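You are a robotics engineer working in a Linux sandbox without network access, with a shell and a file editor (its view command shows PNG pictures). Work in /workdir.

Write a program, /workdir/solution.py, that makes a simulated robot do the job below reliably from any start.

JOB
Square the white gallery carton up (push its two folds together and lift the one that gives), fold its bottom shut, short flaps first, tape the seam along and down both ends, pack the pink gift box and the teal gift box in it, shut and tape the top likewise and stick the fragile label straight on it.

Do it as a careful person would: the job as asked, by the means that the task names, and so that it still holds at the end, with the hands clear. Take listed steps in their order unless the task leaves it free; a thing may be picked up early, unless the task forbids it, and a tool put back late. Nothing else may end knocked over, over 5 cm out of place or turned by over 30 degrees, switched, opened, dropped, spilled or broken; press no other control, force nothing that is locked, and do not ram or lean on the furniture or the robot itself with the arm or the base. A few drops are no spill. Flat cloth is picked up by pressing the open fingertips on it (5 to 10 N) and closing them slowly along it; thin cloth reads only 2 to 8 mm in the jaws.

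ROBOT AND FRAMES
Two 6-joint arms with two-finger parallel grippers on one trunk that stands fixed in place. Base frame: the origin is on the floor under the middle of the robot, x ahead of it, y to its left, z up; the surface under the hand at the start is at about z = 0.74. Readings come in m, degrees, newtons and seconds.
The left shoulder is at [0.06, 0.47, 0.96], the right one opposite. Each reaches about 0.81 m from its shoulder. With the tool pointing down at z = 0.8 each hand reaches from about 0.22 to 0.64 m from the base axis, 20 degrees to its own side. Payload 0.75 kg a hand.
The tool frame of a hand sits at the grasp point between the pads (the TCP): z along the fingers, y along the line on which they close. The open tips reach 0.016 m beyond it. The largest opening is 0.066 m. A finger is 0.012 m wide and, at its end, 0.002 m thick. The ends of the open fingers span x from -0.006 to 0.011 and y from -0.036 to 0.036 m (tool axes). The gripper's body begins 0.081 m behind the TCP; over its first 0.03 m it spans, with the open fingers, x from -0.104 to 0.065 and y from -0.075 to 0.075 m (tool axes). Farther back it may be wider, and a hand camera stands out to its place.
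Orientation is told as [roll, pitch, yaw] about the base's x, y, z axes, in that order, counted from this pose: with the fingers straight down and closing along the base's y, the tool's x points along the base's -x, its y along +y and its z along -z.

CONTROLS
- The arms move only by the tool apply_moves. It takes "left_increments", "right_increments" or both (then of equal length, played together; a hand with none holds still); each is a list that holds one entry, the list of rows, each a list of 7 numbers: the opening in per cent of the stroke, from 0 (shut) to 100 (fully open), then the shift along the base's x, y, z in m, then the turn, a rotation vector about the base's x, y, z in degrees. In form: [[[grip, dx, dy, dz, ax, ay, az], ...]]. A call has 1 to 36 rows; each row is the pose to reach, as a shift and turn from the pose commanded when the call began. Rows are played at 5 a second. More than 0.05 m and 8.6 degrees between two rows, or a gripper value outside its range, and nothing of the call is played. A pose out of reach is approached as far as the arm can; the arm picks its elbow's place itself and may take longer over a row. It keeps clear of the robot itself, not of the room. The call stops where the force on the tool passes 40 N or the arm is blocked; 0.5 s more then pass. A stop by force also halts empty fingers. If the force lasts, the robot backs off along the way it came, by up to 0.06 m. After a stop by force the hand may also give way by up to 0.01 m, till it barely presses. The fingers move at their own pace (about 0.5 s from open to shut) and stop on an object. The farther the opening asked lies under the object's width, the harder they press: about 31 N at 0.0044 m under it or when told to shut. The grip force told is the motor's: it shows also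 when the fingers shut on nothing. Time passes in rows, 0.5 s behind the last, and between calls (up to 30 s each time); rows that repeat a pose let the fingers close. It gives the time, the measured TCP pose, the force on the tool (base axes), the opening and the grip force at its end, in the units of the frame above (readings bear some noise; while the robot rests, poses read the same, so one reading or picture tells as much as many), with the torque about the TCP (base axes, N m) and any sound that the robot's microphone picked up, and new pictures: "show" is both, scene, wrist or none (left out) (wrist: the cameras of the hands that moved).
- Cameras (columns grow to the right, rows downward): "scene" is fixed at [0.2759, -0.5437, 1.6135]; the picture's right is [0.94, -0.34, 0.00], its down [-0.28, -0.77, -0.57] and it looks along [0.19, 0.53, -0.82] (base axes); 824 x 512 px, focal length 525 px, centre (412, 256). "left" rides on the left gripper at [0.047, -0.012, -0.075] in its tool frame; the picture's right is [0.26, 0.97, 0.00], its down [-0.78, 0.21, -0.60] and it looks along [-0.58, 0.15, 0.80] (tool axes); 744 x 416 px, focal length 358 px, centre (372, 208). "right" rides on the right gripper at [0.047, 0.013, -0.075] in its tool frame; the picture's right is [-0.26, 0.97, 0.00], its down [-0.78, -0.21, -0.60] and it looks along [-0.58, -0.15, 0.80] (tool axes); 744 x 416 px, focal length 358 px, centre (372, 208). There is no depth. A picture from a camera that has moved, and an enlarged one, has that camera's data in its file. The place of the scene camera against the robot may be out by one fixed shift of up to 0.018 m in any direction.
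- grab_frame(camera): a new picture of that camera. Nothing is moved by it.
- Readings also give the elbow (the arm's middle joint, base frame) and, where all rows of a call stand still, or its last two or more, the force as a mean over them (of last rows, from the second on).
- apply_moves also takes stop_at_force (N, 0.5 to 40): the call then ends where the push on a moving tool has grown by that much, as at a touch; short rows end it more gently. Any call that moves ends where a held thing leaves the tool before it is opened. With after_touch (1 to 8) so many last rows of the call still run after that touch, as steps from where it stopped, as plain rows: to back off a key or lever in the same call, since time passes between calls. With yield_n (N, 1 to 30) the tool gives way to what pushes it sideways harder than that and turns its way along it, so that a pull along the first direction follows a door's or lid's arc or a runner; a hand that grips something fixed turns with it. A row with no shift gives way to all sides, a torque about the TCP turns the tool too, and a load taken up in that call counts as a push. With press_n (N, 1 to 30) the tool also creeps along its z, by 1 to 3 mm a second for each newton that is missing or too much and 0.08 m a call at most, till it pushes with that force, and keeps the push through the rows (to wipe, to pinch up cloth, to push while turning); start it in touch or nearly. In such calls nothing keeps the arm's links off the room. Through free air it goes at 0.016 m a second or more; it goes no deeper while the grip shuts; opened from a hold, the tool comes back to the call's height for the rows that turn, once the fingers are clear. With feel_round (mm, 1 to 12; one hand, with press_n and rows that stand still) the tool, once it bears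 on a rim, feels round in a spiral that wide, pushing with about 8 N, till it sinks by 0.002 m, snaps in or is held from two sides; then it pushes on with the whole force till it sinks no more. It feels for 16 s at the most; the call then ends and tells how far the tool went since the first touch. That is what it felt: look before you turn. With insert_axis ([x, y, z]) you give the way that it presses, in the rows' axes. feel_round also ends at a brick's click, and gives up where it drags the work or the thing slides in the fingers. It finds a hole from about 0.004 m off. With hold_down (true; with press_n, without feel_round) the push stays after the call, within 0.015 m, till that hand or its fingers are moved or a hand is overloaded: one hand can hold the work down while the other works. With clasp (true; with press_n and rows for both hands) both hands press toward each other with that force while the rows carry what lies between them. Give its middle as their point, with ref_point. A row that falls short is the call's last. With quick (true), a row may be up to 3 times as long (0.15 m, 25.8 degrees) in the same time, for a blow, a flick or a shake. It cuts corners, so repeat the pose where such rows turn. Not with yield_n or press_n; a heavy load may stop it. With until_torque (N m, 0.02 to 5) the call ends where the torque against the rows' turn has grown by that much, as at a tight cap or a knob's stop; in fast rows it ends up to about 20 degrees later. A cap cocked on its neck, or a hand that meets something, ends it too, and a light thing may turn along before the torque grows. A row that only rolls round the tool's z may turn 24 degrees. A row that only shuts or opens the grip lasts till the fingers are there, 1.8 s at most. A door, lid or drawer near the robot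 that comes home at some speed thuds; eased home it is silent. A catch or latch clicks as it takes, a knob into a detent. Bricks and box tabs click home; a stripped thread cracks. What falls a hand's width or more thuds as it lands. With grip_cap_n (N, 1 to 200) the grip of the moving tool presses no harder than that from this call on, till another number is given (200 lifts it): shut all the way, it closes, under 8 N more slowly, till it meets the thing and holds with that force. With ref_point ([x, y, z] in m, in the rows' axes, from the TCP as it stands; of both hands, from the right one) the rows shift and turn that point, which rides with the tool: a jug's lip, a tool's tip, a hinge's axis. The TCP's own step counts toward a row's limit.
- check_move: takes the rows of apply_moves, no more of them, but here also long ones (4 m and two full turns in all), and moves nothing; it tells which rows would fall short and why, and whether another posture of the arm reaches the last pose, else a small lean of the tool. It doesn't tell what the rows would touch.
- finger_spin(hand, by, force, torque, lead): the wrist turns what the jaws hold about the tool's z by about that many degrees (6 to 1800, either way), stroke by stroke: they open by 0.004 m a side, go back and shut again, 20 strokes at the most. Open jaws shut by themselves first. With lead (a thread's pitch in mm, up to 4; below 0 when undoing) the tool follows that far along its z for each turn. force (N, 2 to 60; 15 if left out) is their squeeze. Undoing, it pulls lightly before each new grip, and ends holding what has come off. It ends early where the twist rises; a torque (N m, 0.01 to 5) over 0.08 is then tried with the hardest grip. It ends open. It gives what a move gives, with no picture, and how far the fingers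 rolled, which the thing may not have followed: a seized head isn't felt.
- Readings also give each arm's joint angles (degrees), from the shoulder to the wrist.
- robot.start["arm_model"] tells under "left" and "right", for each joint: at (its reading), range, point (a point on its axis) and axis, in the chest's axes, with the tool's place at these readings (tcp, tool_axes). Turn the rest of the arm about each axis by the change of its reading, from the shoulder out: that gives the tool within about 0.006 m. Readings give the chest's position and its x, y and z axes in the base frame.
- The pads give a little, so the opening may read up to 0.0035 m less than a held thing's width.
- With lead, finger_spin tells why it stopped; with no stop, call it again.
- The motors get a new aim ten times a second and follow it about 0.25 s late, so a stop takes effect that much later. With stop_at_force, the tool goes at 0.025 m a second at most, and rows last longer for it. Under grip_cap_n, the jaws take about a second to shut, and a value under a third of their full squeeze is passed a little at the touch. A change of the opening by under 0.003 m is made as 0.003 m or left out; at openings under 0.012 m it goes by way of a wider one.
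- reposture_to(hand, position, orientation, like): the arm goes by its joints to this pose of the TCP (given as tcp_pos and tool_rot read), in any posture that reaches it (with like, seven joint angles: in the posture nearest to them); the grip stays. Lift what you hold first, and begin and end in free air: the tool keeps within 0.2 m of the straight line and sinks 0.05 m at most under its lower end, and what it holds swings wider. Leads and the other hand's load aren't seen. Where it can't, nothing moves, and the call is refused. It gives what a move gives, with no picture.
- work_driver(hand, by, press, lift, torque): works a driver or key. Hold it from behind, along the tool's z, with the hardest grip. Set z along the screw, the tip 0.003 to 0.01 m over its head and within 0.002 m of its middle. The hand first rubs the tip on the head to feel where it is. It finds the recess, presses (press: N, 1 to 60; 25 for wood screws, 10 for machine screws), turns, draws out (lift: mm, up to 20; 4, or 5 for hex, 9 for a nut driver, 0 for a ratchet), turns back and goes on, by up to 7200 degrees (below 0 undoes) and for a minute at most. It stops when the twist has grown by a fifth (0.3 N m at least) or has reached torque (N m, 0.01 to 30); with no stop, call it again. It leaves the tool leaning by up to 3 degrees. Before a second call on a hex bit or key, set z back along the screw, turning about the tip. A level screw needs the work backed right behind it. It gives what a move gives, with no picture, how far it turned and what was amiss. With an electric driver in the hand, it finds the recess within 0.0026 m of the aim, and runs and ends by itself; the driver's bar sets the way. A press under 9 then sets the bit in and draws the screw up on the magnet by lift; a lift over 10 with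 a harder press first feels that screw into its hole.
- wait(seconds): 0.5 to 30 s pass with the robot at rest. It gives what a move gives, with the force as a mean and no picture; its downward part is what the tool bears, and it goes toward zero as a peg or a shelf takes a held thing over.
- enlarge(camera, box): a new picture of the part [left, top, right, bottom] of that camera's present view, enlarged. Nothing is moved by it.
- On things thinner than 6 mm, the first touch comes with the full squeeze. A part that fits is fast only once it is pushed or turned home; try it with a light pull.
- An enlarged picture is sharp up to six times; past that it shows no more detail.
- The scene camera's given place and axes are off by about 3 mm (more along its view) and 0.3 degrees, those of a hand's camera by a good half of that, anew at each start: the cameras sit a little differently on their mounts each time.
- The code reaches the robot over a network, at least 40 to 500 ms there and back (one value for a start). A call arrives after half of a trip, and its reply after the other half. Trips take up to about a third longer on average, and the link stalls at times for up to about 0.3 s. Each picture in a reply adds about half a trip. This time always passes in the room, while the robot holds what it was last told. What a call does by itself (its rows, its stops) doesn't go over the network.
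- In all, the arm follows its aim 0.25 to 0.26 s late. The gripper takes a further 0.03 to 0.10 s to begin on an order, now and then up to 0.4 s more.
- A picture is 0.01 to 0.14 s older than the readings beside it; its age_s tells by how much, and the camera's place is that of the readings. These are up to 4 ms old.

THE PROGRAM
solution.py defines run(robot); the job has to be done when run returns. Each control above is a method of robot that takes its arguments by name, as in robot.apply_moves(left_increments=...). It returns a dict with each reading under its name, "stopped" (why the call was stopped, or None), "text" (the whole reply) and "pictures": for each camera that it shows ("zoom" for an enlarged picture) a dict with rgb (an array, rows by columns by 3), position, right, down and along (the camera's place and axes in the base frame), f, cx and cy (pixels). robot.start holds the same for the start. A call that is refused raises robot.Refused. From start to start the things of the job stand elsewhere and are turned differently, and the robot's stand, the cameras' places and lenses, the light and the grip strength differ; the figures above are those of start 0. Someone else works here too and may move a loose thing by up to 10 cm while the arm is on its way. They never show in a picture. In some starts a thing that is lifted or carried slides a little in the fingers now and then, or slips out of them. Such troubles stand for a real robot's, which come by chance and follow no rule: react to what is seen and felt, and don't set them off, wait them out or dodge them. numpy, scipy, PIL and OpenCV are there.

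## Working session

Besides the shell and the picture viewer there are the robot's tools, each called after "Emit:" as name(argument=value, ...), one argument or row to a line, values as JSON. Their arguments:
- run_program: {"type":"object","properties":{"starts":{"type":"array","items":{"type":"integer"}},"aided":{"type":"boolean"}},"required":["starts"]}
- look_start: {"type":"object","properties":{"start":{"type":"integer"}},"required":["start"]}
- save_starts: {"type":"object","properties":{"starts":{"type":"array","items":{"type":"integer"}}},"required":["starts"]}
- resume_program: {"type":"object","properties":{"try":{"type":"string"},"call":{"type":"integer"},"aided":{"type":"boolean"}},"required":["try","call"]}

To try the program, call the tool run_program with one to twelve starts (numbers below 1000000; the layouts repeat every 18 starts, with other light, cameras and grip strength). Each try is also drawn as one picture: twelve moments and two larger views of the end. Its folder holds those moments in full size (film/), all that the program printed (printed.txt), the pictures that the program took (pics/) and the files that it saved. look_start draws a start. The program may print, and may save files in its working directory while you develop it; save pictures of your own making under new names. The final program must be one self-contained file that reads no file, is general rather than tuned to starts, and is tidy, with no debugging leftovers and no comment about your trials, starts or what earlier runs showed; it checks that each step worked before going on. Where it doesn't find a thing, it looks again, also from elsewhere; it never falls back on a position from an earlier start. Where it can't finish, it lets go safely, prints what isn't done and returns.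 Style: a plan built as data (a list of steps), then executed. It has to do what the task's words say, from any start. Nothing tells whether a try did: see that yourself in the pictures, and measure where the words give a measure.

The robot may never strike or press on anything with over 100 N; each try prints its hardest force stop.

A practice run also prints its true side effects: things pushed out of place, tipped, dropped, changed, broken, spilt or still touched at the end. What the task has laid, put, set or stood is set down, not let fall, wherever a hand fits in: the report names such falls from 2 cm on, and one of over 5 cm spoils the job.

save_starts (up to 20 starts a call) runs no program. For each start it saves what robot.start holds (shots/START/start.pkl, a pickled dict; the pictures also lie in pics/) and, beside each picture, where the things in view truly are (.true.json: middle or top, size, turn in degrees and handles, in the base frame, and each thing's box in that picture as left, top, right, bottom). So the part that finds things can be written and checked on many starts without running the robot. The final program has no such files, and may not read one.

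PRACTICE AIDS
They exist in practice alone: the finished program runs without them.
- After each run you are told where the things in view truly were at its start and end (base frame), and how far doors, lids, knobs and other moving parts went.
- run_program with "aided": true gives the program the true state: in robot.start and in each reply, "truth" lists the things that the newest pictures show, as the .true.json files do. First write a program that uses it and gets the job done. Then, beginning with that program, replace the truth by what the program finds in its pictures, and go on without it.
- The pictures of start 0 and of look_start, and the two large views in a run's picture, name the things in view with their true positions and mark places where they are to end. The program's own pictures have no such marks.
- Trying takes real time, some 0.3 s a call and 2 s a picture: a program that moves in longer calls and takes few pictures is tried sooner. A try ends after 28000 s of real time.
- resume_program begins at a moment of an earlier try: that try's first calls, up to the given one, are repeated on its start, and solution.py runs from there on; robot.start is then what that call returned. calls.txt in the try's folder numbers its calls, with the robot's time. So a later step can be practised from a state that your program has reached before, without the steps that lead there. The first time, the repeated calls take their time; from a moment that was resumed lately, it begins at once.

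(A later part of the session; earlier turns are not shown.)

```bash
cd /workdir; cat src/e_space.py src/f_mover.py src/g_things.py
```

```text
# -------------------------------------------------------------- free space


class Boxes:
    """Oriented boxes: middles, axes and half sizes, with any leading dimensions."""

    def __init__(self, middle, axes, half):
        self.middle, self.axes, self.half = middle, axes, np.broadcast_to(half, middle.shape)

    @staticmethod
    def spanning(*spans):
        """Boxes along the axes, each given as (x0, x1, y0, y1, z0, z1)."""
        s = np.array(spans, float).reshape(-1, 3, 2)
        return Boxes(s.mean(2), np.tile(np.eye(3), (len(s), 1, 1)), np.abs(s[..., 1] - s[..., 0]) / 2)

    @staticmethod
    def join(parts):
        return Boxes(np.concatenate([b.middle for b in parts], -2), np.concatenate([b.axes for b in parts], -3),
                     np.concatenate([b.half for b in parts], -2))

    def carried(self, p, R):
        """The boxes, moved by one pose or by many."""
        return Boxes(p[..., None, :] + self.middle @ np.swapaxes(R, -1, -2), R[..., None, :, :] @ self.axes, self.half)

    def at(self, frame):
        return self.carried(frame.p, frame.R)

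    def grown(self, margin):
        return Boxes(self.middle, self.axes, self.half + margin)

    def lowest(self):
        return (self.middle[:, 2] - (np.abs(self.axes[:, 2]) * self.half).sum(1)).min()

    def edges(self, spacing):
        """Points along all but the shortest edges, and the edges' directions."""
        points, ways = [], []
        for middle, axes, half in zip(self.middle, self.axes, self.half):
            for axis in np.nonzero(half > 0.004)[0]:
                n = int(np.ceil(2 * half[axis] / spacing - 0.01))
                signs = np.stack(np.meshgrid((2 * np.arange(n) + 1) / n - 1, (-1, 1), (-1, 1)), -1).reshape(-1, 3)
                points.append(middle + (np.roll(signs, axis, 1) * half) @ axes.T)
                ways.append(np.tile(axes[:, axis], (4 * n, 1)))
        return np.concatenate(points), np.concatenate(ways)

    def entries(self, eye, points):
        """For each box, line from the eye to a point, and axis: how far along the line
        it comes between the box's faces; infinite where it misses the box."""
        start = np.einsum('kj,kji->ki', eye - self.middle, self.axes)[:, None]
        way = (points - eye) @ self.axes + 1e-12
        a, b = (-self.half[:, None] - start) / way, (self.half[:, None] - start) / way
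        near, far = np.minimum(a, b), np.maximum(a, b).min(-1, keepdims=True)
        return np.where((near.max(-1, keepdims=True) < far) & (far > 0), near, np.inf)

    def hide(self, eye, points, beyond=1.0):
        """Whether the line from the eye to each point, lengthened beyond times, meets a box."""
        return (self.entries(eye, points).max(-1) < beyond).any(0)

    def gaps(self, other, most=0.05):
        """For each of many poses of these boxes, their least separation from the others, capped."""
        shape = self.middle.shape[:1] + other.middle.shape[-2:]
        middle, half = np.broadcast_to(other.middle, shape), np.broadcast_to(other.half, shape)
        axes = np.broadcast_to(other.axes, shape + (3,))
        offset = np.einsum('nakj,nkji->naki', self.middle[:, :, None] - middle[:, None], axes)
        rough = np.linalg.norm(np.maximum(np.abs(offset) - half[:, None], 0), axis=-1)
        n, a, k = np.nonzero(rough - np.linalg.norm(self.half, axis=-1)[..., None] < most)
        t, ha, hb = offset[n, a, k], self.half[n, a], half[n, k]
        edges = np.swapaxes(self.axes[n, a], -1, -2) @ axes[n, k]
        crossed = np.cross(edges[:, :, None], np.eye(3)).reshape(-1, 9, 3)
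        length = np.linalg.norm(crossed, axis=-1, keepdims=True)
        normals = np.concatenate([edges, np.broadcast_to(np.eye(3), edges.shape),
                                  np.where(length > 1e-3, crossed / np.maximum(length, 1e-3), X)], 1)
        apart = (np.abs(normals @ t[..., None]) - np.abs(normals) @ hb[..., None]
                 - np.abs(normals @ np.swapaxes(edges, -1, -2)) @ ha[..., None]).max((1, 2))
        gaps = np.full(shape[0], float(most))
        np.minimum.at(gaps, n, apart)
        return gaps


HAND_BODY = Boxes.spanning((-0.030, 0.032, -0.076, 0.076, -0.104, -0.079),    # rail
                           (-0.114, 0.014, -0.025, 0.025, -0.143, -0.101),    # motor and depth camera
                           (0.030, 0.068, -0.033, 0.033, -0.098, -0.076),     # small camera
                           (-0.035, 0.035, -0.035, 0.035, -0.235, -0.140))    # wrist
FINGER_SLICES = ((-0.004, 0.014, 0.008, 0.000, 0.017), (-0.009, 0.019, 0.015, -0.020, 0.000),
                 (-0.015, 0.026, 0.025, -0.045, -0.020), (-0.027, 0.032, 0.028, -0.079, -0.045))
TABLE_TOP = 0.74
TABLE = Boxes.spanning((0.17, 1.3, -1, 1, 0.6, TABLE_TOP))
TRUNK = Boxes.spanning((-0.3, 0.17, -0.62, 0.62, 0.5, 0.833))


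def finger_boxes(opening, skip=0):
    """The fingers in tool axes, without their first skip slices."""
    return Boxes.spanning(*[(x0, x1, side * opening / 2, side * (opening / 2 + thick), z0, z1)
                            for x0, x1, thick, z0, z1 in FINGER_SLICES[skip:] for side in (1, -1)])


def hand_boxes(opening, skip=0):
    return Boxes.join([HAND_BODY, finger_boxes(opening, skip)])


def link_boxes(a, b, radius):
    along = unit(b - a)
    across = unit(np.cross(Z + 0.01 * X, along))
    half = np.linalg.norm(b - a, axis=-1, keepdims=True) / 2 * X + radius * vec(0.7, 1, 1)
    axes = np.stack([along, across, np.cross(along, across)], -1)
    return Boxes(((a + b) / 2)[..., None, :], axes[..., None, :, :], half[..., None, :])


def arm_boxes(arm, q, tool):
    """The arm at these joint readings, with the boxes that ride on its tool."""
    elbow, wrist, p, R = arm.chain(q + arm.errors[:6])
    shift = arm.errors[6:9] / 1000
    return Boxes.join([tool.carried(p + shift, R), link_boxes(elbow + shift, wrist + shift, 0.038),
                       link_boxes(arm.shoulder + 0 * elbow, elbow, 0.04)])


def find_route(start, goal, gaps, margin=0.015):
    """Corners of a way in joint space along which gaps(q) stays over the margin,
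    or over as much of it as the two ends have themselves."""
    ends = gaps(np.array([start, goal]))
    if ends[1] < -0.002:
        raise Trouble('there is no room for the hand')
    weight = vec(1, 1, 0.7, 0.4, 0.5, 0.3)

    def free(a, b):
        q = a + (b - a) * np.linspace(0, 1, 2 + int(np.abs((b - a) * weight).max() / 1.0))[:, None]
        need = np.minimum(*(gap - 0.001 + 0.0008 * np.abs((q - end) * weight).max(1)
                            for gap, end in zip(ends, (start, goal))))
        return (gaps(q) >= np.minimum(need, margin)).all()

    if free(start, goal):
        return [goal]
    random = np.random.default_rng(0)
    trees = [[start], [-1]], [[goal], [-1]]
    low = np.maximum(np.minimum(start, goal) - vec(35, 45, 35, 50, 45, 60), JOINT_LOW)
    high = np.minimum(np.maximum(start, goal) + vec(35, 15, 35, 50, 45, 60), JOINT_HIGH)
    for i in range(4000):
        (nodes, parents), (others, _) = trees[i % 2], trees[1 - i % 2]
        sample = random.uniform(low, high)
        near = int(np.argmin(np.linalg.norm((np.array(nodes) - sample) * weight, axis=1)))
        reach = random.choice([4, 10, 25]) / np.linalg.norm((sample - nodes[near]) * weight)
        new = nodes[near] + (sample - nodes[near]) * min(1, reach)
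        if not free(nodes[near], new):
            continue
        nodes.append(new)
        parents.append(near)
        meet = int(np.argmin(np.linalg.norm((np.array(others) - new) * weight, axis=1)))
        if free(new, others[meet]):
            break
    else:
        raise Trouble('no free way was found for the arm')
    halves = []
    for (nodes, parents), k in zip(trees, (len(nodes) - 1, meet)[::1 - 2 * (i % 2)]):
        halves.append([])
        while k >= 0:
            halves[-1].append(nodes[k])
            k = parents[k]
    way = halves[0][::-1] + halves[1]
    for _ in range(60):
        if len(way) < 3:
            break
        a, b = np.sort(random.uniform(0, len(way) - 1, 2))
        qa, qb = (way[int(s)] + (way[int(s) + 1] - way[int(s)]) * (s % 1) for s in (a, b))
        if int(a) < int(b) and free(qa, qb):
            way = way[:int(a) + 1] + [qa, qb] + way[int(b) + 1:]
    corners, k = [], 0
    while k < len(way) - 1:
        k = next(j for j in range(len(way) - 1, k, -1) if j == k + 1 or free(way[k], way[j]))
        corners.append(way[k])
    return corners


class Mover(Rig):
    """Finds postures and ways for the hands among the things on the table."""

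    def __init__(self, robot):
        super().__init__(robot)
        self.things = {}    # what stands on the table, by name

    def tool(self, h, opening=None, skip=0):
        hand = hand_boxes(self.opening[h] if opening is None else opening, skip)
        return hand if self.loads[h] is None else Boxes.join([hand, self.loads[h]])

    def surroundings(self, h, ignore=()):
        parts = [TRUNK] + [thing.boxes() for name, thing in self.things.items() if name not in ignore]
        if 'table' not in ignore:
            parts.append(TABLE)
        if other(h) not in ignore:
            parts.append(arm_boxes(self.arms[other(h)], self.goal[other(h)], self.tool(other(h))))
        return Boxes.join(parts)

    @contextlib.contextmanager
    def keeping_clear(self, parts):
        """Plans made meanwhile also avoid these boxes."""
        self.things['reserved'] = Thing(Frame(Z * 0), Boxes.join(parts))
        try:
            yield
        finally:
            del self.things['reserved']

    def rate(self, h, frames, tool, around):
        """The better wrist posture for a path, as (score, joints); a score under 0 rules it out."""
        best = -np.inf, None
        for q in self.arms[h].solve(frames):
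            if not leeway(q).min() > 1:
                continue
            swing = np.abs(np.diff(q[:, 3], prepend=q[0, 3]))[np.abs(q[:, 4]) < 20].max(initial=0)
            ease = min(leeway(q).min() / 12, (np.abs(q[[0, -1], 4]).min() - 8) / 15, (q[:, 2].min() - 22) / 22,
                       (45 - swing) / 30)
            if ease < 0:
                continue
            score = min(1, ease, arm_boxes(self.arms[h], q, tool).gaps(around, 0.02).min() / 0.015)
            score *= 1 - np.abs(q[0] - self.goal[h]).sum() / 4000
            if score > best[0]:
                best = score, q
        return best

    def choose(self, h, path, options, opening=None, ignore=(), skip=2, free_start=True):
        """Ranks the options as (score, option, joints). Each path(*option) has to begin in free air;
        later on, the ignored things and the fingers' first skip slices don't count."""
        tool, around = self.tool(h, opening, skip), self.surroundings(h, ignore)
        whole, everything = self.tool(h, opening), self.surroundings(h) if free_start else around
        rated = []
        for i, option in enumerate(options):
            score, q = self.rate(h, path(*option), tool, around)
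            if score > 0 and arm_boxes(self.arms[h], q[:1], whole).gaps(everything, 0.01)[0] > 0.001:
                rated.append((score * (1 - 0.15 * i / len(options)), option, q))
        if not rated:
            raise NoPosture(f'the {h} hand has no posture for {path.__name__.replace("_", " ")}')
        return sorted(rated, key=lambda r: -r[0])

    def travel(self, h, q, opening=None):
        """Goes to these joint readings round whatever is in the way."""
        if h in self.adrift:
            self.repose(h, self.q(h))
        if opening is not None and opening < self.opening[h]:
            self.move(**{h: opening})
        tool, around = self.tool(h, opening), self.surroundings(h)
        if np.abs(q - self.goal[h]).max() > 0.01:
            route = find_route(self.goal[h], q, lambda rows: arm_boxes(self.arms[h], rows, tool).gaps(around, 0.02))
            self.sweep(h, route, opening)
        if h in self.adrift or np.abs(self.q(h) - q).max() > 10:
            self.repose(h, q)
        if opening is not None and opening != self.opening[h]:
            self.move(**{h: opening})

    def approach(self, h, path, options, opening=None, ignore=(), skip=2):
        """Goes to the beginning of the best path, and gives its option."""
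        _, option, q = self.choose(h, path, options, opening, ignore, skip)[0]
        self.travel(h, q[0], opening)
        return option

    def room(self, name, frames, thing=None):
        """The least gap between the thing at these frames and the other things."""
        others = [TRUNK] + [one.boxes() for other_name, one in self.things.items() if other_name != name]
        shape = (thing or self.things[name]).own_shape()
        return shape.carried(np.array([f.p for f in frames]), np.array([f.R for f in frames])).gaps(Boxes.join(others)).min()
# ------------------------------------------------------------------ things

LENGTH, WIDTH, HEIGHT = 0.2, 0.14, 0.1       # the carton, between its creases
FLAP, CARD, INSET = 0.07, 0.0035, 0.003
SHORT, LONG, SIDES = (0, 180), (90, 270), (0, 90, 180, 270)
CREASE = {0: 0.047, 90: 0.051, 180: 0.047, 270: 0.051}    # from the middle of each wall
GIFTS = 'pink gift box', 'teal gift box'
GIFT = vec(0.125, 0.056, 0.034)
GIFT_SHAPE = Boxes.spanning((-GIFT[0] / 2, GIFT[0] / 2, -GIFT[1] / 2, GIFT[1] / 2, 0, GIFT[2]))
GIFT_LID = Boxes.spanning((-GIFT[0] / 2, GIFT[0] / 2, -GIFT[1] / 2, GIFT[1] / 2, 0.014, GIFT[2]))
# The label: x toward its red band. Its feeder has the same frame.
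LABEL_END = 0.057
LABEL_SHAPE = Boxes.spanning((-LABEL_END, LABEL_END, -0.038, 0.038, -0.0005, 0))
LABEL_WHITE = Boxes.spanning((-LABEL_END, 0.0365, -0.038, 0.038, -0.0005, 0))
LABEL_BAND = Boxes.spanning((0.0365, LABEL_END, -0.038, 0.038, -0.0005, 0))
FEEDER_TOP = 0.075
FEEDER_SHAPE = Boxes.join([Boxes.spanning((-0.022, 0.085, -0.058, 0.058, -FEEDER_TOP, -0.002)), LABEL_WHITE])
BOARD_SHAPE = Boxes.spanning(*[(0.03 * k, 0.3, -1, 1, 0.09 * k, 0.09 * k + 0.09) for k in range(3)])
CLUTTER_SHAPE = Boxes.spanning((0.2, 1, -1, 1, 0, 0.11))    # where things may stand that are not yet found
# The tape gun, lying on its side: x toward the nose, z along the rollers.
GUN_ROLL, ROLL_RADIUS, HUB_RADIUS, TAPE_HALF = vec(0.036, 0.0105, 0), 0.054, 0.037, 0.024
GUN_ROLLER, ROLLER_RADIUS = vec(0.143, -0.051, 0), 0.012
GUN_HANDLE = Boxes.spanning((-0.15, -0.023, -0.0275, -0.007, -0.016, 0.013))
GUN_SHAPE = Boxes.join([GUN_HANDLE, Boxes.spanning(
    (-0.016, 0.092, -0.03, 0.047, -0.029, 0.029), (0, 0.076, -0.046, 0.063, -0.029, 0.029),
    (0.09, 0.134, -0.055, 0, -0.029, 0.026), (0.131, 0.155, -0.0635, -0.0395, -0.029, 0.026))])


class Thing:
    """A rigid thing: its frame, its shape in that frame, its colour, and the part that has this colour."""
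    spread = 0.01, 0.01, 4    # how far a fit may take the parameters of varied()

    def __init__(self, frame, shape, colour=None, coloured=None, period=360):
        self.frame, self.shape, self.colour, self.coloured = frame, shape, colour, coloured
        self.period = period    # turned by so much, it looks the same

    def boxes(self):
        return self.shape.at(self.frame)

    def body(self):
        return self.boxes() if self.coloured is None else self.coloured.at(self.frame)

    def coloured_toward(self, eye, points):
        """Whether the eye, looking toward each point, sees the thing's colour."""
        return self.body().hide(eye, points, 9)

    def edges(self):
        return self.body().edges(0.005)

    def at(self, frame):
        thing = copy.copy(self)
        thing.frame = frame
        return thing

    def moved(self, x, y, turn):
        return self.at(self.frame.turned(rz(turn), self.frame.p) + vec(x, y, 0))

    def varied(self, parameters):
        return self.moved(*parameters)

    def forms(self):
        """How the thing may look if it is not quite as expected."""
        return [self]

    def on_table(self):
        return self.at(self.frame + Z * (TABLE_TOP - self.boxes().lowest()))

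    def own_shape(self):
        return self.boxes().at(self.frame.inverse())


def disc(middle, radius, half):
    """A cylinder along z, made of boxes."""
    turns = rz(np.arange(0, 180, 15))
    return Boxes(np.tile(middle, (len(turns), 1)), turns, vec(radius, 0.1316 * radius, half))


def ring(middle, radius, step):
    """Points round a circle about z, and its directions there."""
    turns = rz(np.arange(0, 360, step))
    return middle + radius * turns[..., 0], turns[..., 1]


def strip(a, b, width, z0, z1):
    """A box on the left of the line from a to b, between two heights."""
    a, b = vec(*a, 0), vec(*b, 0)
    return Boxes.spanning((0, np.linalg.norm(b - a), 0, width, z0, z1)).at(Frame(a, rz(heading(b - a))))


class Gun(Thing):
    """The tape gun; it is known by its red handle and its amber tape, which the grey side plate may hide."""
    band = strip((0.125, -0.039), (0.085, 0.033), 0.0003, -TAPE_HALF, TAPE_HALF)
    bright = Boxes.join([GUN_HANDLE, disc(GUN_ROLL, ROLL_RADIUS, TAPE_HALF), band])
    dull = Boxes.join([disc(GUN_ROLLER, ROLLER_RADIUS, 0.026), strip((0.072, 0.028), (-0.035, 0.028), 0.056, -0.03, -0.027),
                       strip((0.15, -0.042), (0.072, 0.028), 0.015, -0.03, -0.027),
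                       strip((0, -0.0335), (0.12, -0.052), 0.035, -0.03, -0.027)])

    def __init__(self, frame):
        super().__init__(frame, GUN_SHAPE, 'glowing', Boxes.join([self.bright, self.dull]))

    def forms(self):
        """It lies on its side plate or, once dropped, on the other side."""
        return [self.at(Frame(self.frame.p, rz(heading(self.frame.R[:, 0])) @ rx(roll))).on_table() for roll in (0, 180)]

    def coloured_toward(self, eye, points):
        bright, dull = (part.at(self.frame).entries(eye, points).max(-1).min(0) for part in (self.bright, self.dull))
        return bright < dull

    def edges(self):
        rings = [ring(GUN_ROLL + Z * TAPE_HALF, HUB_RADIUS, 7.5)] + [
            ring(middle + Z * side * half, radius, step) for side in (-1, 1) for middle, radius, half, step in
            ((GUN_ROLL, ROLL_RADIUS, TAPE_HALF, 7.5), (GUN_ROLLER, ROLLER_RADIUS, 0.026, 6))]
        points, ways = self.band.edges(0.004)
        lengthwise = np.abs(ways[:, 2]) < 0.5
        points, ways = map(np.concatenate, zip(GUN_HANDLE.edges(0.008), (points[lengthwise], ways[lengthwise]), *rings))
        return self.frame(points), ways @ self.frame.R.T


class Carton(Thing):
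    """The carton. Its frame lies in its middle, x along the seams, z toward the flaps in work.
    A wall is named by the heading of its outer face, a flap by its wall and its end (1 upper, -1 lower).
    Skew is how far the short walls are turned from square; flap angles count inward from straight."""

    def __init__(self, frame, skew, flaps, front):
        super().__init__(frame, None, 'white', period=180)
        self.skew, self.flaps, self.front = skew, flaps, front

    @property
    def spread(self):
        """A flap stays straight until it is bent; the carton can rock only where it stands on its flaps."""
        in_work = self.frame.R[2, 2] > 0.7 and not self.is_shut(1)
        flaps = [10 if end == 1 and in_work or 4 < self.flaps[side, end] < 80 else 0.3 for end in (1, -1) for side in SIDES]
        rock = 0.8 if abs(self.frame.R[2, 2]) > 0.7 else 0.05
        return 0.01, 0.01, 4, rock, rock, 5, *flaps

    def is_shut(self, end):
        return min(self.flaps[side, end] for side in LONG) >= 85

    def bent(self, flaps, skew=None):
        return Carton(self.frame, self.skew if skew is None else skew, {**self.flaps, **flaps}, self.front)

    def varied(self, p):
        flaps = zip([(side, end) for end in (1, -1) for side in SIDES], p[6:])
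        carton = self.bent({flap: self.flaps[flap] + change for flap, change in flaps}, self.skew + p[5])
        rocked = spin(vec(p[3], p[4], 0) + rotvec(self.level().R @ self.frame.R.T))
        return carton.at(self.frame.turned(rocked, self.frame.p)).moved(*p[:3]).on_table()

    def resting(self):
        """The frames in which it can come to rest on an end or a wall, the nearest first."""
        ups = [self.frame.R[:, 2], -self.frame.R[:, 2]] + [self.wall(side).R[:, 0] for side in SIDES]
        ups = sorted(ups, key=lambda v: -v[2])
        return [Frame(self.frame.p, Rotation.align_vectors(Z, up)[0].as_matrix() @ self.frame.R) for up in ups if up[2] > 0.15]

    def level(self):
        return self.resting()[0]

    def forms(self):
        """Let go aslant, it falls either way; with no flap folded it shears; untaped flaps spring open."""
        if self.level().R[2] @ self.frame.R[2] < 0.98:
            return [self.at(frame).on_table() for frame in self.resting()]
        if max(self.flaps.values()) < 15:
            return [self] + [self.sheared(skew).on_table() for skew in (-88, -63, -40, -15, 5) if abs(skew - self.skew) > 10]
        if min(self.flaps[side, 1] for side in LONG) > 30:
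            return [self, self.bent({(side, 1): 52 if self.is_shut(1) else 90 for side in LONG})]
        return [self]

    def base(self):
        """The middle of the front wall's inner face: x away from the upper flaps, z into the carton."""
        return self.wall(self.front) @ Frame(-X * CARD / 2, -np.column_stack([Z, Y, X]))

    def sheared(self, skew):
        """The carton with another skew, its front wall left where it is."""
        carton = self.bent({}, skew)
        return carton.at(carton.frame + (self.base().p - carton.base().p))

    def from_other_end(self):
        """The same carton, with z toward its other flaps."""
        return Carton(Frame(self.frame.p, self.frame.R @ rx(180)), -self.skew,
                      {(-side % 360, -end): angle for (side, end), angle in self.flaps.items()}, -self.front % 360)

    def facing(self, way):
        """The same carton, with x the way along its seams that is nearer to this one."""
        if self.frame.R[:, 0] @ way >= 0:
            return self
        return Carton(Frame(self.frame.p, self.frame.R @ rz(180)), self.skew,
                      {((side + 180) % 360, end): angle for (side, end), angle in self.flaps.items()},
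                      (self.front + 180) % 360)

    def wall(self, side):
        """A wall's frame: x out of its face, z toward the upper flaps."""
        if side in SHORT:
            R, middle = rz(side + self.skew), rz(side) @ X * LENGTH / 2
        else:
            R, middle = rz(side), rz(side + self.skew) @ X * WIDTH / 2
        return self.frame @ Frame(middle + R @ X * CARD / 2, R)

    def flap(self, side, end=1, angle=None):
        """A flap's frame: x out of its face, z from its crease to its edge."""
        angle = self.flaps[side, end] if angle is None else angle
        return self.wall(side) @ Frame(Z * end * CREASE[side], rx(90 - 90 * end) @ ry(-angle))

    def boxes(self):
        parts = []
        for side in SIDES:
            half = (WIDTH if side in SHORT else LENGTH) / 2
            wall = Boxes.spanning((-CARD / 2, CARD / 2, -half, half, -CREASE[side], CREASE[side]))
            flap = Boxes.spanning((-CARD / 2, CARD / 2, INSET - half, half - INSET, 0, FLAP))
            parts += [wall.at(self.wall(side))] + [flap.at(self.flap(side, end)) for end in (1, -1)]
        return Boxes.join(parts)

    def body(self):
        """It is too dark inside to see through the middle."""
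        across = WIDTH / 2 * cosd(self.skew)
        return Boxes.join([self.boxes(), Boxes.spanning((-LENGTH / 2, LENGTH / 2, -across, across, -0.001, 0.001)).at(self.frame)])

    def coloured_toward(self, eye, points):
        """The cut edges of the flaps are brown, and so is the tape on a shut end."""
        body = self.body()
        entries = body.entries(eye, points)
        box = entries.max(-1).argmin(0)
        entry = entries[box, np.arange(len(points))]
        hit = eye + (points - eye) * np.minimum(entry.max(-1, keepdims=True), 9)
        outer = ((hit - body.middle[box]) * body.axes[box, :, 2]).sum(1) > 0.004 - FLAP / 2
        cut = (box % 3 > 0) & (entry.argmax(-1) > 0) & outer
        _, y, z = self.frame.local(hit).T
        taped = (np.abs(y) < TAPE_HALF) & np.where(z > 0, self.is_shut(1), self.is_shut(-1))
        return np.isfinite(entry[:, 0]) & (box < 12) & ~cut & ~taped

    def edges(self):
        return self.boxes().edges(0.01)


def flat_carton():
    """The carton as it comes: on its front wall, with its bottom flaps toward the robot."""
    flaps = {(side, end): 0.0 for side in SIDES for end in (1, -1)}
    return Carton(Frame(vec(0, 0, 0), np.column_stack([Y, -Z, -X])), -88.0, flaps, 90).on_table()
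```

```bash
cd /workdir; cat src/h_sight.py src/i_eyes.py src/j_hands.py
```

```text
# ------------------------------------------------- fitting shapes to pictures

STEPS = 24    # samples on either side of an edge
SURE = 0.7    # the share of a thing's border that has to be borne out


class Outline:
    """The edges of a thing that one view shows: pixels, normals, and on which side the thing lies."""

    def __init__(self, view, thing):
        points, ways = thing.edges()
        body, eye = thing.body(), view.frame.p
        index = np.nonzero(view.shows(points))[0]
        index = index[~body.grown(-0.0003).hide(eye, points[index])]
        along = view.project(points[index] + 0.001 * ways[index]) - view.project(points[index])
        scale = view.f / view.frame.local(points[index])[:, 2]
        clear = np.linalg.norm(along, axis=1) > 0.00025 * scale
        self.view, self.index, self.scale = view, index[clear], scale[clear]
        self.points, self.along = points[self.index], unit(along[clear])
        self.pixels, self.normals = view.project(self.points), self.along[:, ::-1] * vec(1, -1)
        beside = self.pixels + np.multiply.outer(vec(-0.002, -0.0005, 0.0005, 0.002), self.normals * self.scale[:, None])
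        coloured = thing.coloured_toward(eye, eye + view.rays(beside.reshape(-1, 2))).reshape(4, -1)
        self.side = np.trunc(vec(1, 1, -1, -1) @ coloured / 2)

    def offsets(self, points, frame=None):
        """How far across its edge each point of another pose of the thing appears, in metres."""
        return ((self.view.project(points[self.index], frame) - self.pixels) * self.normals).sum(1) / self.scale

    def profiles(self, colour, reach):
        """Across each edge: how much the picture looks like an edge there, and like the thing's border."""
        across = np.linspace(-reach, reach, 2 * STEPS + 1) * self.scale[:, None]
        lines = self.pixels[:, None] + across[..., None] * self.normals[:, None]
        gap = np.maximum(0.8, 1.5 * reach / STEPS * self.scale)[:, None, None] * self.normals[:, None]
        run = (0.0012 * self.scale)[:, None, None] * self.along[:, None]
        change = sum(self.view.tint(lines + gap + k * run) - self.view.tint(lines - gap + k * run) for k in (-1, 0, 1))
        strength = np.linalg.norm(change * vec(1, 1.5, 1.5), axis=-1) / 3
        like = sum(self.view.likeness(colour, lines - k * gap) - self.view.likeness(colour, lines + k * gap)
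                   for k in (0.5, 1.5, 3)) / 3
        seen = self.view.within(lines)
        return seen * strength / (strength + 0.15), seen * like * self.side[:, None]

    def judge(self, colour):
        """Marks the points at which the picture has an edge, and those at which it has the thing's border.
        Gives the evidence for the outline as a whole."""
        edge, border = (profile[:, STEPS - 2:STEPS + 3].max(1) for profile in self.profiles(colour, 0.014))
        inner = self.pixels - self.normals * (self.side * np.maximum(2, 0.002 * self.scale))[:, None]
        self.sharp = edge > 0.4
        self.borne = (border > 0.25) | self.sharp & (self.side != 0) & (self.view.likeness(colour, inner[None])[0] > 0.2)
        return (edge - 0.35).sum() + (border - 0.25 * np.abs(self.side)).sum()


def climb(profiles, slopes, start, reach):
    """The change of parameters, in spreads, that lays the edges best on their profiles."""
    random, n = np.random.default_rng(0), len(start)
    slopes = (slopes * STEPS / reach).astype(np.float32)
    rows = np.arange(len(profiles), dtype=np.float32)
    profiles = profiles.astype(np.float32)

    def score(changes):
        columns = STEPS + changes.astype(np.float32) @ slopes.T
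        values = cv2.remap(profiles, columns, np.broadcast_to(rows, columns.shape).copy(), cv2.INTER_LINEAR,
                           borderValue=0.1)
        return values.sum(1) - ((start + changes) ** 2).sum(1)

    moving = np.maximum((np.abs(slopes) > 0.2 * np.abs(slopes).max(0)).mean(0), 0.02) ** -0.5
    metric = (slopes * moving).T @ (slopes * moving) / len(slopes) / (0.35 * STEPS) ** 2 + np.eye(n)
    spread = np.linalg.inv(metric)
    best, cover = np.zeros(n), spread
    for _ in range(12):
        changes = random.multivariate_normal(best, cover, 300)
        elite = changes[np.argsort(-score(changes))[:30]]
        cover = 0.3 * cover + 0.7 * (elite - best).T @ (elite - best) / len(elite) * 0.7
        best = elite.mean(0)
    for size in (2.0, 0.3):
        for k in range(n):
            changes = best + np.outer(np.linspace(-size, size, 41), np.eye(n)[k]) / np.sqrt(metric[k, k])
            best = changes[np.argmax(score(changes))]
    return best


class Fit:
    """build(parameters), fitted to views. Borne is the share of the thing's border that the pictures
    bear out; slack is how loosely they fix each parameter, in spreads."""

    def __init__(self, build, spread, views, reaches=(0.024, 0.009, 0.004)):
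        spread = np.asarray(spread, float)
        p, self.borne, self.merit, self.slack = np.zeros(len(spread)), 0.0, 0.0, np.ones(len(spread))
        for reach in reaches + (None,):
            self.thing = build(p * spread)
            self.outlines = [o for o in (Outline(view, self.thing) for view in views) if len(o.index)]
            border = sum(np.abs(o.side).sum() for o in self.outlines)
            if border < 8:
                return
            nudged = [build((p + 0.01 * e) * spread).edges()[0] for e in np.eye(len(p))]
            slopes = np.concatenate([np.column_stack([o.offsets(points) / 0.01 for points in nudged])
                                     for o in self.outlines])
            if reach:
                profiles = np.concatenate([sum(o.profiles(self.thing.colour, reach)) for o in self.outlines])
                p = p + climb(profiles, slopes, p, reach)
        for o in self.outlines:
            o.judge(self.thing.colour)
        widest = max(self.outlines, key=lambda o: np.abs(o.side).sum())
        self.borne = max(sum(o.borne.sum() for o in self.outlines) / border,
                         widest.borne.sum() / (np.abs(widest.side).sum() + 5))
        firm = slopes[np.concatenate([o.sharp | o.borne for o in self.outlines])] / 0.004
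        self.slack = np.sqrt(np.diag(np.linalg.inv(firm.T @ firm + np.eye(len(p)))))
        self.merit = self.sure() + self.borne + len(firm) / (len(slopes) + 20)

    def sure(self):
        return self.borne > SURE and (self.slack[:3] < (0.4, 0.4, 0.75)).all()


def border_contrast(thing, views, shifts):
    """For each shift of the thing, how well its colour ends at its border, from -1 to 1."""
    score, count = np.zeros(len(shifts)), np.zeros(len(shifts))
    (points, ways), body = thing.edges(), thing.body()
    some = np.linspace(0, len(points) - 1, min(len(points), 240)).astype(int)
    points, ways = points[some], ways[some]
    tiles = np.round(shifts / 0.12) @ vec(1, 100, 0)
    for view in views:
        for tile in np.unique(tiles):
            here = tiles == tile
            eye = view.frame.p - shifts[here].mean(0)
            aside = unit(np.cross(ways, points - eye))
            behind, ahead = (body.hide(eye, points + s * 0.0007 * aside, 9) for s in (-1, 1))
            border = behind != ahead
            if not border.any():
                continue
            outward = aside[border] * np.where(behind[border], 0.007, -0.007)[:, None]
            inner, outer = (view.project(points[border] + s * outward + shifts[here, None]) for s in (-1, 1))
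            seen = view.open_at(inner) & view.open_at(outer)
            contrast = view.likeness(thing.colour, inner) - view.likeness(thing.colour, outer)
            score[here] += (seen * contrast).mean(1)
            count[here] += seen.mean(1)
    return score / (np.maximum(count, 0.6) + 0.2)


def locate(guesses, views, shifts, most=5):
    """The likeliest shifted guesses, no two of them alike."""
    found = []
    for thing in guesses:
        middles = thing.body().middle
        pixels = [view.project(middles[::len(middles) // 3 + 1] + shifts[:, None]) for view in views]
        likely = shifts[np.max([view.open_at(p) * view.likeness(thing.colour, p)
                                for view, p in zip(views, pixels)], axis=(0, 2)) > 0.5]
        if len(likely):
            scores = border_contrast(thing, views, likely)
            found.append((scores.max(), thing.at(thing.frame + likely[np.argmax(scores)])))
    best = []
    for _, thing in sorted(found, key=lambda f: -f[0]):
        if not any(np.abs(thing.edges()[0] - better.edges()[0]).max() < 0.025 for better in best):
            best.append(thing)
        if len(best) == most:
            break
    return best


def evidence(thing, views):
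    return sum(outline.judge(thing.colour) for outline in (Outline(view, thing) for view in views) if len(outline.index))


def best_fit(things, views):
    return max((Fit(thing.varied, thing.spread, views) for thing in things), key=lambda fit: fit.merit, default=None)


def grid(xs, ys, step):
    x, y = np.meshgrid(np.arange(xs[0], xs[1] + 1e-6, step), np.arange(ys[0], ys[1] + 1e-6, step))
    return np.column_stack([x.ravel(), y.ravel(), np.zeros(x.size)])


# ----------------------------------------------------------------- looking

RESTS = [vec(waist, lean, elbow, 0, 180 - lean - elbow, 0) for lean, elbow in ((-15, 125), (-25, 105))
         for waist in range(-50, 71, 20)]
ERROR_SPREAD = np.r_[[1, 1, 1, 3, 3, 4], [4] * 3, [2] * 3, [0.2] * 3]
SCENE_SPREAD = np.r_[[10] * 3, [0.4] * 3]
TABLE_GRID = grid((0.26, 0.72), (-0.74, 0.44), 0.008)
NEARBY = grid((-0.12, 0.12), (-0.12, 0.12), 0.008)


def looking(h, point, yaw, pitch, roll, distance):
    """The tool frame from which the hand's camera sees the point clear of the fingers."""
    gaze = unit(vec(-0.66, 0.1 if h == 'left' else -0.1, 0.75))
    return placed(point, aimed(yaw, pitch, roll), CAMERA_PLACE[h] + distance * gaze)


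class Eyes(Mover):
    """Takes pictures, and keeps the things' places and the robot's own errors up to date."""

    def __init__(self, robot):
        super().__init__(robot)
        self.held = {}     # hand: what it holds
        self.casts = {}    # each camera's colour cast
        self.overview = None    # a whole picture of the scene camera
        self.views = []         # those of the last glance

    def own_boxes(self, h, q=None):
        return arm_boxes(self.arms[h], self.q(h) if q is None else q, self.tool(h))

    def picture(self, camera, name=None, points=None):
        """A view for finding the named thing; the scene camera's is enlarged round the points."""
        picture = None
        if camera == 'scene' and points is not None:
            pixels, size = self.overview.project(points), np.array(self.overview.rgb.shape[1::-1])
            middle, half = (pixels.min(0) + pixels.max(0)) / 2, np.ptp(pixels, axis=0) / 2 + 0.05 * self.overview.f
            half = np.minimum(max(half / size) * size, size / 2)
            middle = np.clip(middle, half, size - half)
            box = np.r_[middle - half, middle + half].astype(int).tolist()
            picture = self.call('enlarge', camera='scene', box=box)['pictures']['zoom']
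        view = self.view(camera, picture)
        view.arms = Boxes.join([finger_boxes(self.width(h)).at(self.pose(h)) if h == camera else
                                arm_boxes(self.arms[h], self.q(h), hand_boxes(self.width(h))).grown(0.003)
                                for h in HANDS])
        view.blockers = Boxes.join([view.arms] + [thing.boxes() for other_name, thing in self.things.items()
                                                  if other_name not in (name, 'clutter')]
                                   + [load.at(self.pose(h)) for h, load in self.loads.items()
                                      if load is not None and self.held[h].name != name])
        view.cast = self.casts.get(camera, np.zeros(3))
        return view

    def clear_view(self, points, hands=HANDS):
        """Takes out of the scene camera's way whichever of these arms hides the points."""
        points = points[::max(1, len(points) // 150)]
        for h in hands:
            def hidden(q):
                return self.own_boxes(h, q).grown(0.01).hide(self.overview.frame.p, points).mean()
            if hidden(self.goal[h]) > 0.06:
                self.rest(h, hidden)

    def rest(self, h, cost=lambda q: 0):
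        rests = np.array(RESTS)
        free = rests[arm_boxes(self.arms[h], rests, self.tool(h)).gaps(self.surroundings(h), 0.04) > 0.03]
        if not len(free):
            raise Trouble(f'there is no place for the {h} arm to wait')
        self.travel(h, min(free, key=lambda q: cost(q) + abs(q[0] - min(self.goal[h][0], 10)) / 3000))

    def lookouts(self, h, point, distances, facing, within):
        """Joint angles from which the hand's camera sees the point from about this side, the handiest first."""
        def a_look(*option):
            return [looking(h, point, *option)]

        options = [(yaw, pitch, roll, distance) for distance in distances for roll in (0, 60, -60, 120, -120, 180)
                   for pitch in (0, -20, 25, 50) for yaw in range(-90, 91, 30)]
        options = [o for o in options if unit(a_look(*o)[0](CAMERA_PLACE[h]) - point) @ facing >= cosd(within)]
        ranking = self.choose(h, a_look, options, skip=0)
        return [q[0] for score, _, q in ranking if score > 0.6 * ranking[0][0]]

    def point_camera(self, h, point, distance, facing=Z, within=45):
        self.travel(h, self.lookouts(h, point, [distance], facing, within)[0], STROKE if self.loads[h] is None else None)
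        self.call('wait', seconds=0.5)

    def look(self, h, name, *where):
        self.point_camera(h, *where)
        return self.picture(h, name)

    def sight(self, view, carton, spread, reaches):
        """The outline of the flat carton in a view whose camera may be out by this much, or None."""
        middle = carton.frame.p + grid((-0.08, 0.08), (-0.12, 0.12), 0.01)
        middle = middle[view.shows(middle)]
        if len(middle) < 30:
            return None
        view.cast = view.cast + np.median(view.tint(view.project(middle)[None])[0], 0) * vec(0, 1, 1)
        fit = Fit(lambda p: carton.at(carton.frame.turned(spin(p[:3]), view.frame.p) + p[3:]),
                  np.repeat(spread, 3), [view], reaches)
        return fit.outlines[0] if fit.borne > SURE else None

    def adjust(self, carton, outlines):
        """Finds the errors of arms and cameras, and the carton's place, that explain its outlines."""
        spread = np.r_[ERROR_SPREAD, ERROR_SPREAD, SCENE_SPREAD, 0.02, 0.02, 3]
        points = carton.frame.local(carton.edges()[0])

        def parts(x):
            x = x * spread
            return {'left': x[:15], 'right': x[15:30], None: x[30:36]}, carton.moved(*x[36:])

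        def misses(x):
            errors, moved = parts(x)
            offsets = [o.offsets(moved.frame(points), o.view.camera(errors[o.view.arm and o.view.arm.name]))[o.sharp]
                       * np.sqrt(20 / o.sharp.sum()) / 0.0004 for o in outlines]
            return np.concatenate(offsets + [x])

        solution = least_squares(misses, np.zeros(len(spread)), loss='soft_l1', f_scale=3)
        errors, moved = parts(solution.x)
        for h in HANDS:
            self.arms[h].errors = errors[h]
        self.scene_errors = errors[None]
        self.overview.frame = self.overview.camera(self.scene_errors)
        return moved

    def calibrate(self):
        """Looks at the flat carton from all sides with all cameras. Tells whether it lay still meanwhile."""
        carton, outlines = self.things['carton'], []

        def from_above():
            self.clear_view(carton.edges()[0])
            return self.sight(self.picture('scene', 'carton', carton.edges()[0]), carton, (0.4, 0.012), (0.03, 0.012, 0.005))

        first = from_above()
        for h in HANDS:
            postures = np.array(self.lookouts(h, carton.frame.p + Y * 0.05 * self.arms[h].side, (0.3, 0.23, 0.38), Z, 58))
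            visited, good = [], []
            while len(good) < 6 and len(visited) < 12:
                apart = np.min([np.linalg.norm((postures - q) * vec(2, 1.5, 1.5, 1, 1.5, 0.8), axis=1)
                                for q in visited], axis=0) if visited else -np.arange(len(postures))
                visited.append(postures[np.argmax(apart)])
                self.travel(h, visited[-1], STROKE)
                self.call('wait', seconds=0.6)
                outline = self.sight(self.picture(h, 'carton'), carton, (4, 0.008), (0.07, 0.03, 0.012, 0.005, 0.003))
                if outline is not None:
                    good.append(outline)
            if len(good) < 5:
                return False
            self.casts[h] = np.median([o.view.cast for o in good], 0)
            outlines += good
            self.rest(h)
        last = from_above()
        if first is None or last is None:
            return False
        common, i, j = np.intersect1d(first.index, last.index, return_indices=True)
        if np.median(np.linalg.norm(first.points[i] - last.points[j], axis=1)) > 0.004:
            return False
        self.casts['scene'] = last.view.cast
        self.things['carton'] = self.adjust(carton, outlines + [first, last])
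        return True

    def find_flat_carton(self):
        table = grid((0.3, 0.7), (-0.45, 0.35), 0.02) + Z * TABLE_TOP
        self.clear_view(table)
        view = self.picture('scene', 'carton')
        table = table[view.shows(table)]
        wood = np.median(view.tint(view.project(table)[None])[0], 0)
        view.cast = self.casts['scene'] = view.cast + (wood - vec(0, 0.33, 0.04)) * vec(0, 1, 1)
        guesses = locate([flat_carton().moved(0, 0, turn) for turn in range(-30, 31, 6)], [view], TABLE_GRID, 2)
        fit = max((Fit(lambda p: guess.moved(*p), Thing.spread, [view]) for guess in guesses),
                  key=lambda fit: fit.merit, default=None)
        if fit is None or fit.borne < 0.5:
            raise Trouble('the flat carton was not found')
        self.things['carton'] = carton = fit.thing
        behind = np.arange(carton.frame.p[0] + 0.15, 0.95, 0.005)
        strips = np.stack(np.broadcast_arrays(behind[:, None], carton.frame.p[1] + np.linspace(-0.2, 0.2, 41), TABLE_TOP), -1)
        white = view.likeness('white', view.project(strips)).mean(1) > 0.25
        self.things.setdefault('board', Thing(Frame(vec(behind[np.argmax(np.r_[white[:-1], True])], 0, TABLE_TOP)), BOARD_SHAPE))

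    def match(self, thing, views):
        """The best fit of the thing at its known place or, failing that, anywhere near it."""
        fit = Fit(thing.varied, thing.spread, views)
        if fit.sure() and fit.borne > 0.88:
            return fit
        for form in thing.forms():
            guesses = locate([form.moved(0, 0, turn) for turn in range(-40, 41, 8)], views, NEARBY, 3)
            rival = best_fit(guesses, views)
            if rival and rival.merit > fit.merit + 0.05:
                fit = rival
            if fit.sure() and fit.borne > 0.85:
                break
        return fit

    def adopt(self, name, views):
        fit = self.match(self.things[name], views)
        if fit.sure():
            self.things[name] = fit.thing
        return fit.sure()

    def glance(self, name, *hands):
        """Tells whether the thing is found with the scene camera and those of these hands, which stay put."""
        points, cameras = self.things[name].edges()[0], hands
        if self.overview.within(self.overview.project(points)).mean() > 0.5:
            self.clear_view(points, [h for h in HANDS if h not in hands])
            cameras = 'scene', *hands
        self.views = [self.picture(camera, name, points) for camera in cameras]
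        return bool(cameras) and self.adopt(name, self.views)

    def inspect(self, name):
        """Tells whether the thing is found with the camera of the nearer hand that is free."""
        middle = self.things[name].edges()[0].mean(0)
        for h in sorted(set(HANDS) - set(self.held), key=lambda h: self.arms[h].side * (-0.1 - middle[1])):
            with contextlib.suppress(NoPosture):
                view = self.look(h, name, middle, 0.33)
                self.rest(h)
                return self.adopt(name, [view])
        return False

    def see(self, name):
        """Finds a thing anew: with the arms out of the way, else from a hand, else all over the table."""
        if not self.glance(name) and not self.inspect(name):
            self.search(name, self.things[name])
        return self.things[name]

    def search(self, name, thing):
        """Looks for a thing all over the table, with the scene camera and then with those of the hands.
        A find that is not plain has to be borne out by a second look."""
        table, known = TABLE_GRID + Z * TABLE_TOP, dict(self.things)
        guesses = [form.moved(0, 0, turn) for form in thing.forms() for turn in range(-thing.period // 2, thing.period // 2, 10)]
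        guesses = [guess.at(guess.frame - guess.frame.p * vec(1, 1, 0)) for guess in guesses]
        for camera, y in (('scene', 0), ('right', -0.5), ('left', 0.2), ('right', -0.2), ('left', 0)):
            if camera == 'scene':
                self.clear_view(table)
                view = self.picture('scene', name, table)
            else:
                view = self.look(camera, name, vec(0.47, y, TABLE_TOP), 0.36)
                self.rest(camera)
            fits = [Fit(guess.varied, guess.spread, [view]) for guess in locate(guesses, [view], TABLE_GRID)]
            for fit in sorted(filter(Fit.sure, fits), key=lambda fit: -fit.merit):
                self.things[name] = fit.thing
                if fit.borne > 0.96 or self.inspect(name):
                    return
                self.things = dict(known)
        raise Trouble(f'the {name} was not found')
# ---------------------------------------------------------------- handling

Held = namedtuple('Held', 'name thing grip')    # grip: the tool's frame in the thing's
Way = namedtuple('Way', 'hand path options opening ignore', defaults=((),))    # as for Mover.choose
LEAD, TRAIL = vec(0.0005, 0, 0.017), vec(0.01, 0, 0.017)    # the two corners of a finger's end
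FULL_GRIP = 200


def backed(frame, distance):
    return frame - frame.R[:, 2] * distance


def touching(point, R):
    """The tool frame that has the lowest corner of its shut fingers at the point."""
    return placed(point, R, min((corner + Y * y for corner in (LEAD, TRAIL) for y in (-0.002, 0.002)), key=lambda c: R[2] @ c))


class Hands(Eyes):
    """Takes hold of things and lets them go."""

    def go(self, h, path, step=0.02, **pace):
        self.move(step, **pace, **{h: path})

    def close_in(self, name, *ways):
        """Takes the hands to the beginnings of their best paths to a thing and looks again from there,
        till the thing has stayed in its place. Gives the paths' options."""
        hands, doubted = [way.hand for way in ways], False
        for _ in range(5):
            chosen = [self.approach(h, path, options() if callable(options) else options, opening, (name, *ignore))
                      for h, path, options, opening, ignore in ways]
            self.settle(*hands, tries=1)
            if not self.glance(name, *hands) and not doubted:
                doubted = self.see(name)
                continue
            starts = {way.hand: way.path(*option)[0] for way, option in zip(ways, chosen)}
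            if all(starts[h].near(self.aim(h), 0.015, 8) for h in hands):
                self.move(0.02, **starts)
                self.settle(*hands)
                return chosen
        raise Trouble(f'the {name} does not stay in its place')

    def take(self, h, name, widths, force=FULL_GRIP):
        """Shuts the fingers on a thing, which has to read between these widths."""
        self.go(h, 0.0, hold=3 if force == FULL_GRIP else 5, options={'grip_cap_n': force})
        if not widths[0] <= self.width(h) <= widths[1]:
            raise Trouble(f'the {name} is not properly in the {h} hand')
        thing = self.things.pop(name)
        self.hold(h, name, thing, thing.frame.inverse() @ self.aim(h))

    def hold(self, h, name, thing, grip):
        self.held[h], self.loads[h] = Held(name, thing, grip), thing.own_shape().at(grip.inverse())

    def carried(self, h):
        """The thing in this hand, where it is now."""
        return self.held[h].thing.at(self.aim(h) @ self.held[h].grip.inverse())

    def see_held(self, h, play, cameras, swings=(0,)):
        """Measures how a thing sits in the hand, and tells whether it was seen there.
        Play is how far it may have shifted and turned, in tool axes; it may also have swung about the pads."""
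        name, thing, grip = self.held[h]
        points, pose = self.carried(h).edges()[0], self.pose(h)
        views = [self.picture(camera, name, points) for camera in cameras]
        fits = []
        for swing in swings:
            fits.append(Fit(lambda p: thing.at(pose @ Frame(p[:3], spin(p[3:] + Y * swing)) @ grip.inverse()), play, views))
            if fits[-1].borne > SURE:
                break
        fit = max(fits, key=lambda fit: fit.borne)
        if fit.borne > 0.45:
            self.hold(h, name, thing, fit.thing.frame.inverse() @ pose)
        return fit.borne > 0.45

    def release(self, h, opening, place=None):
        """Opens the fingers; the thing is then expected at this place, or on the table under the hand."""
        thing = self.carried(h)
        self.things[self.held.pop(h).name] = thing.at(place) if place else thing.on_table()
        self.loads[h] = None
        self.go(h, opening, hold=2)

    def put_down(self, h, place):
        def setting_it_down():
            return [frame + Z * 0.05, frame]

        frame = place @ self.held[h].grip
        self.approach(h, setting_it_down, [()], None, ('table',))
        self.go(h, frame + Z * 0.002, 0.008, hold=2)
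        self.release(h, STROKE, place)
        self.go(h, backed(frame, 0.07))

    def tip_height(self, h):
        """How far the shut fingers end above the table."""
        pose = self.pose(h)
        return pose.p[2] - touching(Z * TABLE_TOP, pose.R).p[2]

    def press(self, h, frame, force):
        self.go(h, self.pressing(h, frame, force), 0.005, hold=1)

    def feel_down(self, h, frame):
        """Goes down to the frame in short steps, and no farther than to a firm touch; a folded arm is stiff."""
        start = self.aim(h)
        for t in np.linspace(0.4, 1, 7):
            self.go(h, start.toward(frame, t), 0.004, hold=1)
            if self.force(h)[2] > 16:
                return

    def lift_off(self, h, height=0.05):
        """Takes a pressing hand straight up from where it truly is."""
        frame = self.pose(h)
        self.go(h, [frame + Z * 0.005, frame + Z * height], 0.01)

    def withdraw(self, h):
        """Gets the hand clear of whatever it is near, and takes it to its place of rest."""
        now, tool, around = self.pose(h), self.tool(h), self.surroundings(h)
        if self.own_boxes(h, self.q(h)[None]).gaps(around)[0] < 0.008:
            back, best = -now.R[:, 2], (-np.inf, None)
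            for way in (back, Z, unit(back + Z), unit(back * vec(1, 1, 0) + Z * 0.1)):
                frames = [now + way * distance for distance in np.linspace(0, 0.1, 11)]
                try:
                    q = self.arms[h].follow(frames, self.q(h))
                except Trouble:
                    continue
                best = max(best, (arm_boxes(self.arms[h], q, tool).gaps(around, 0.01).sum(), frames), key=lambda b: b[0])
            if best[1]:
                self.go(h, [now, best[1][-1]], 0.012)
        self.rest(h)
```

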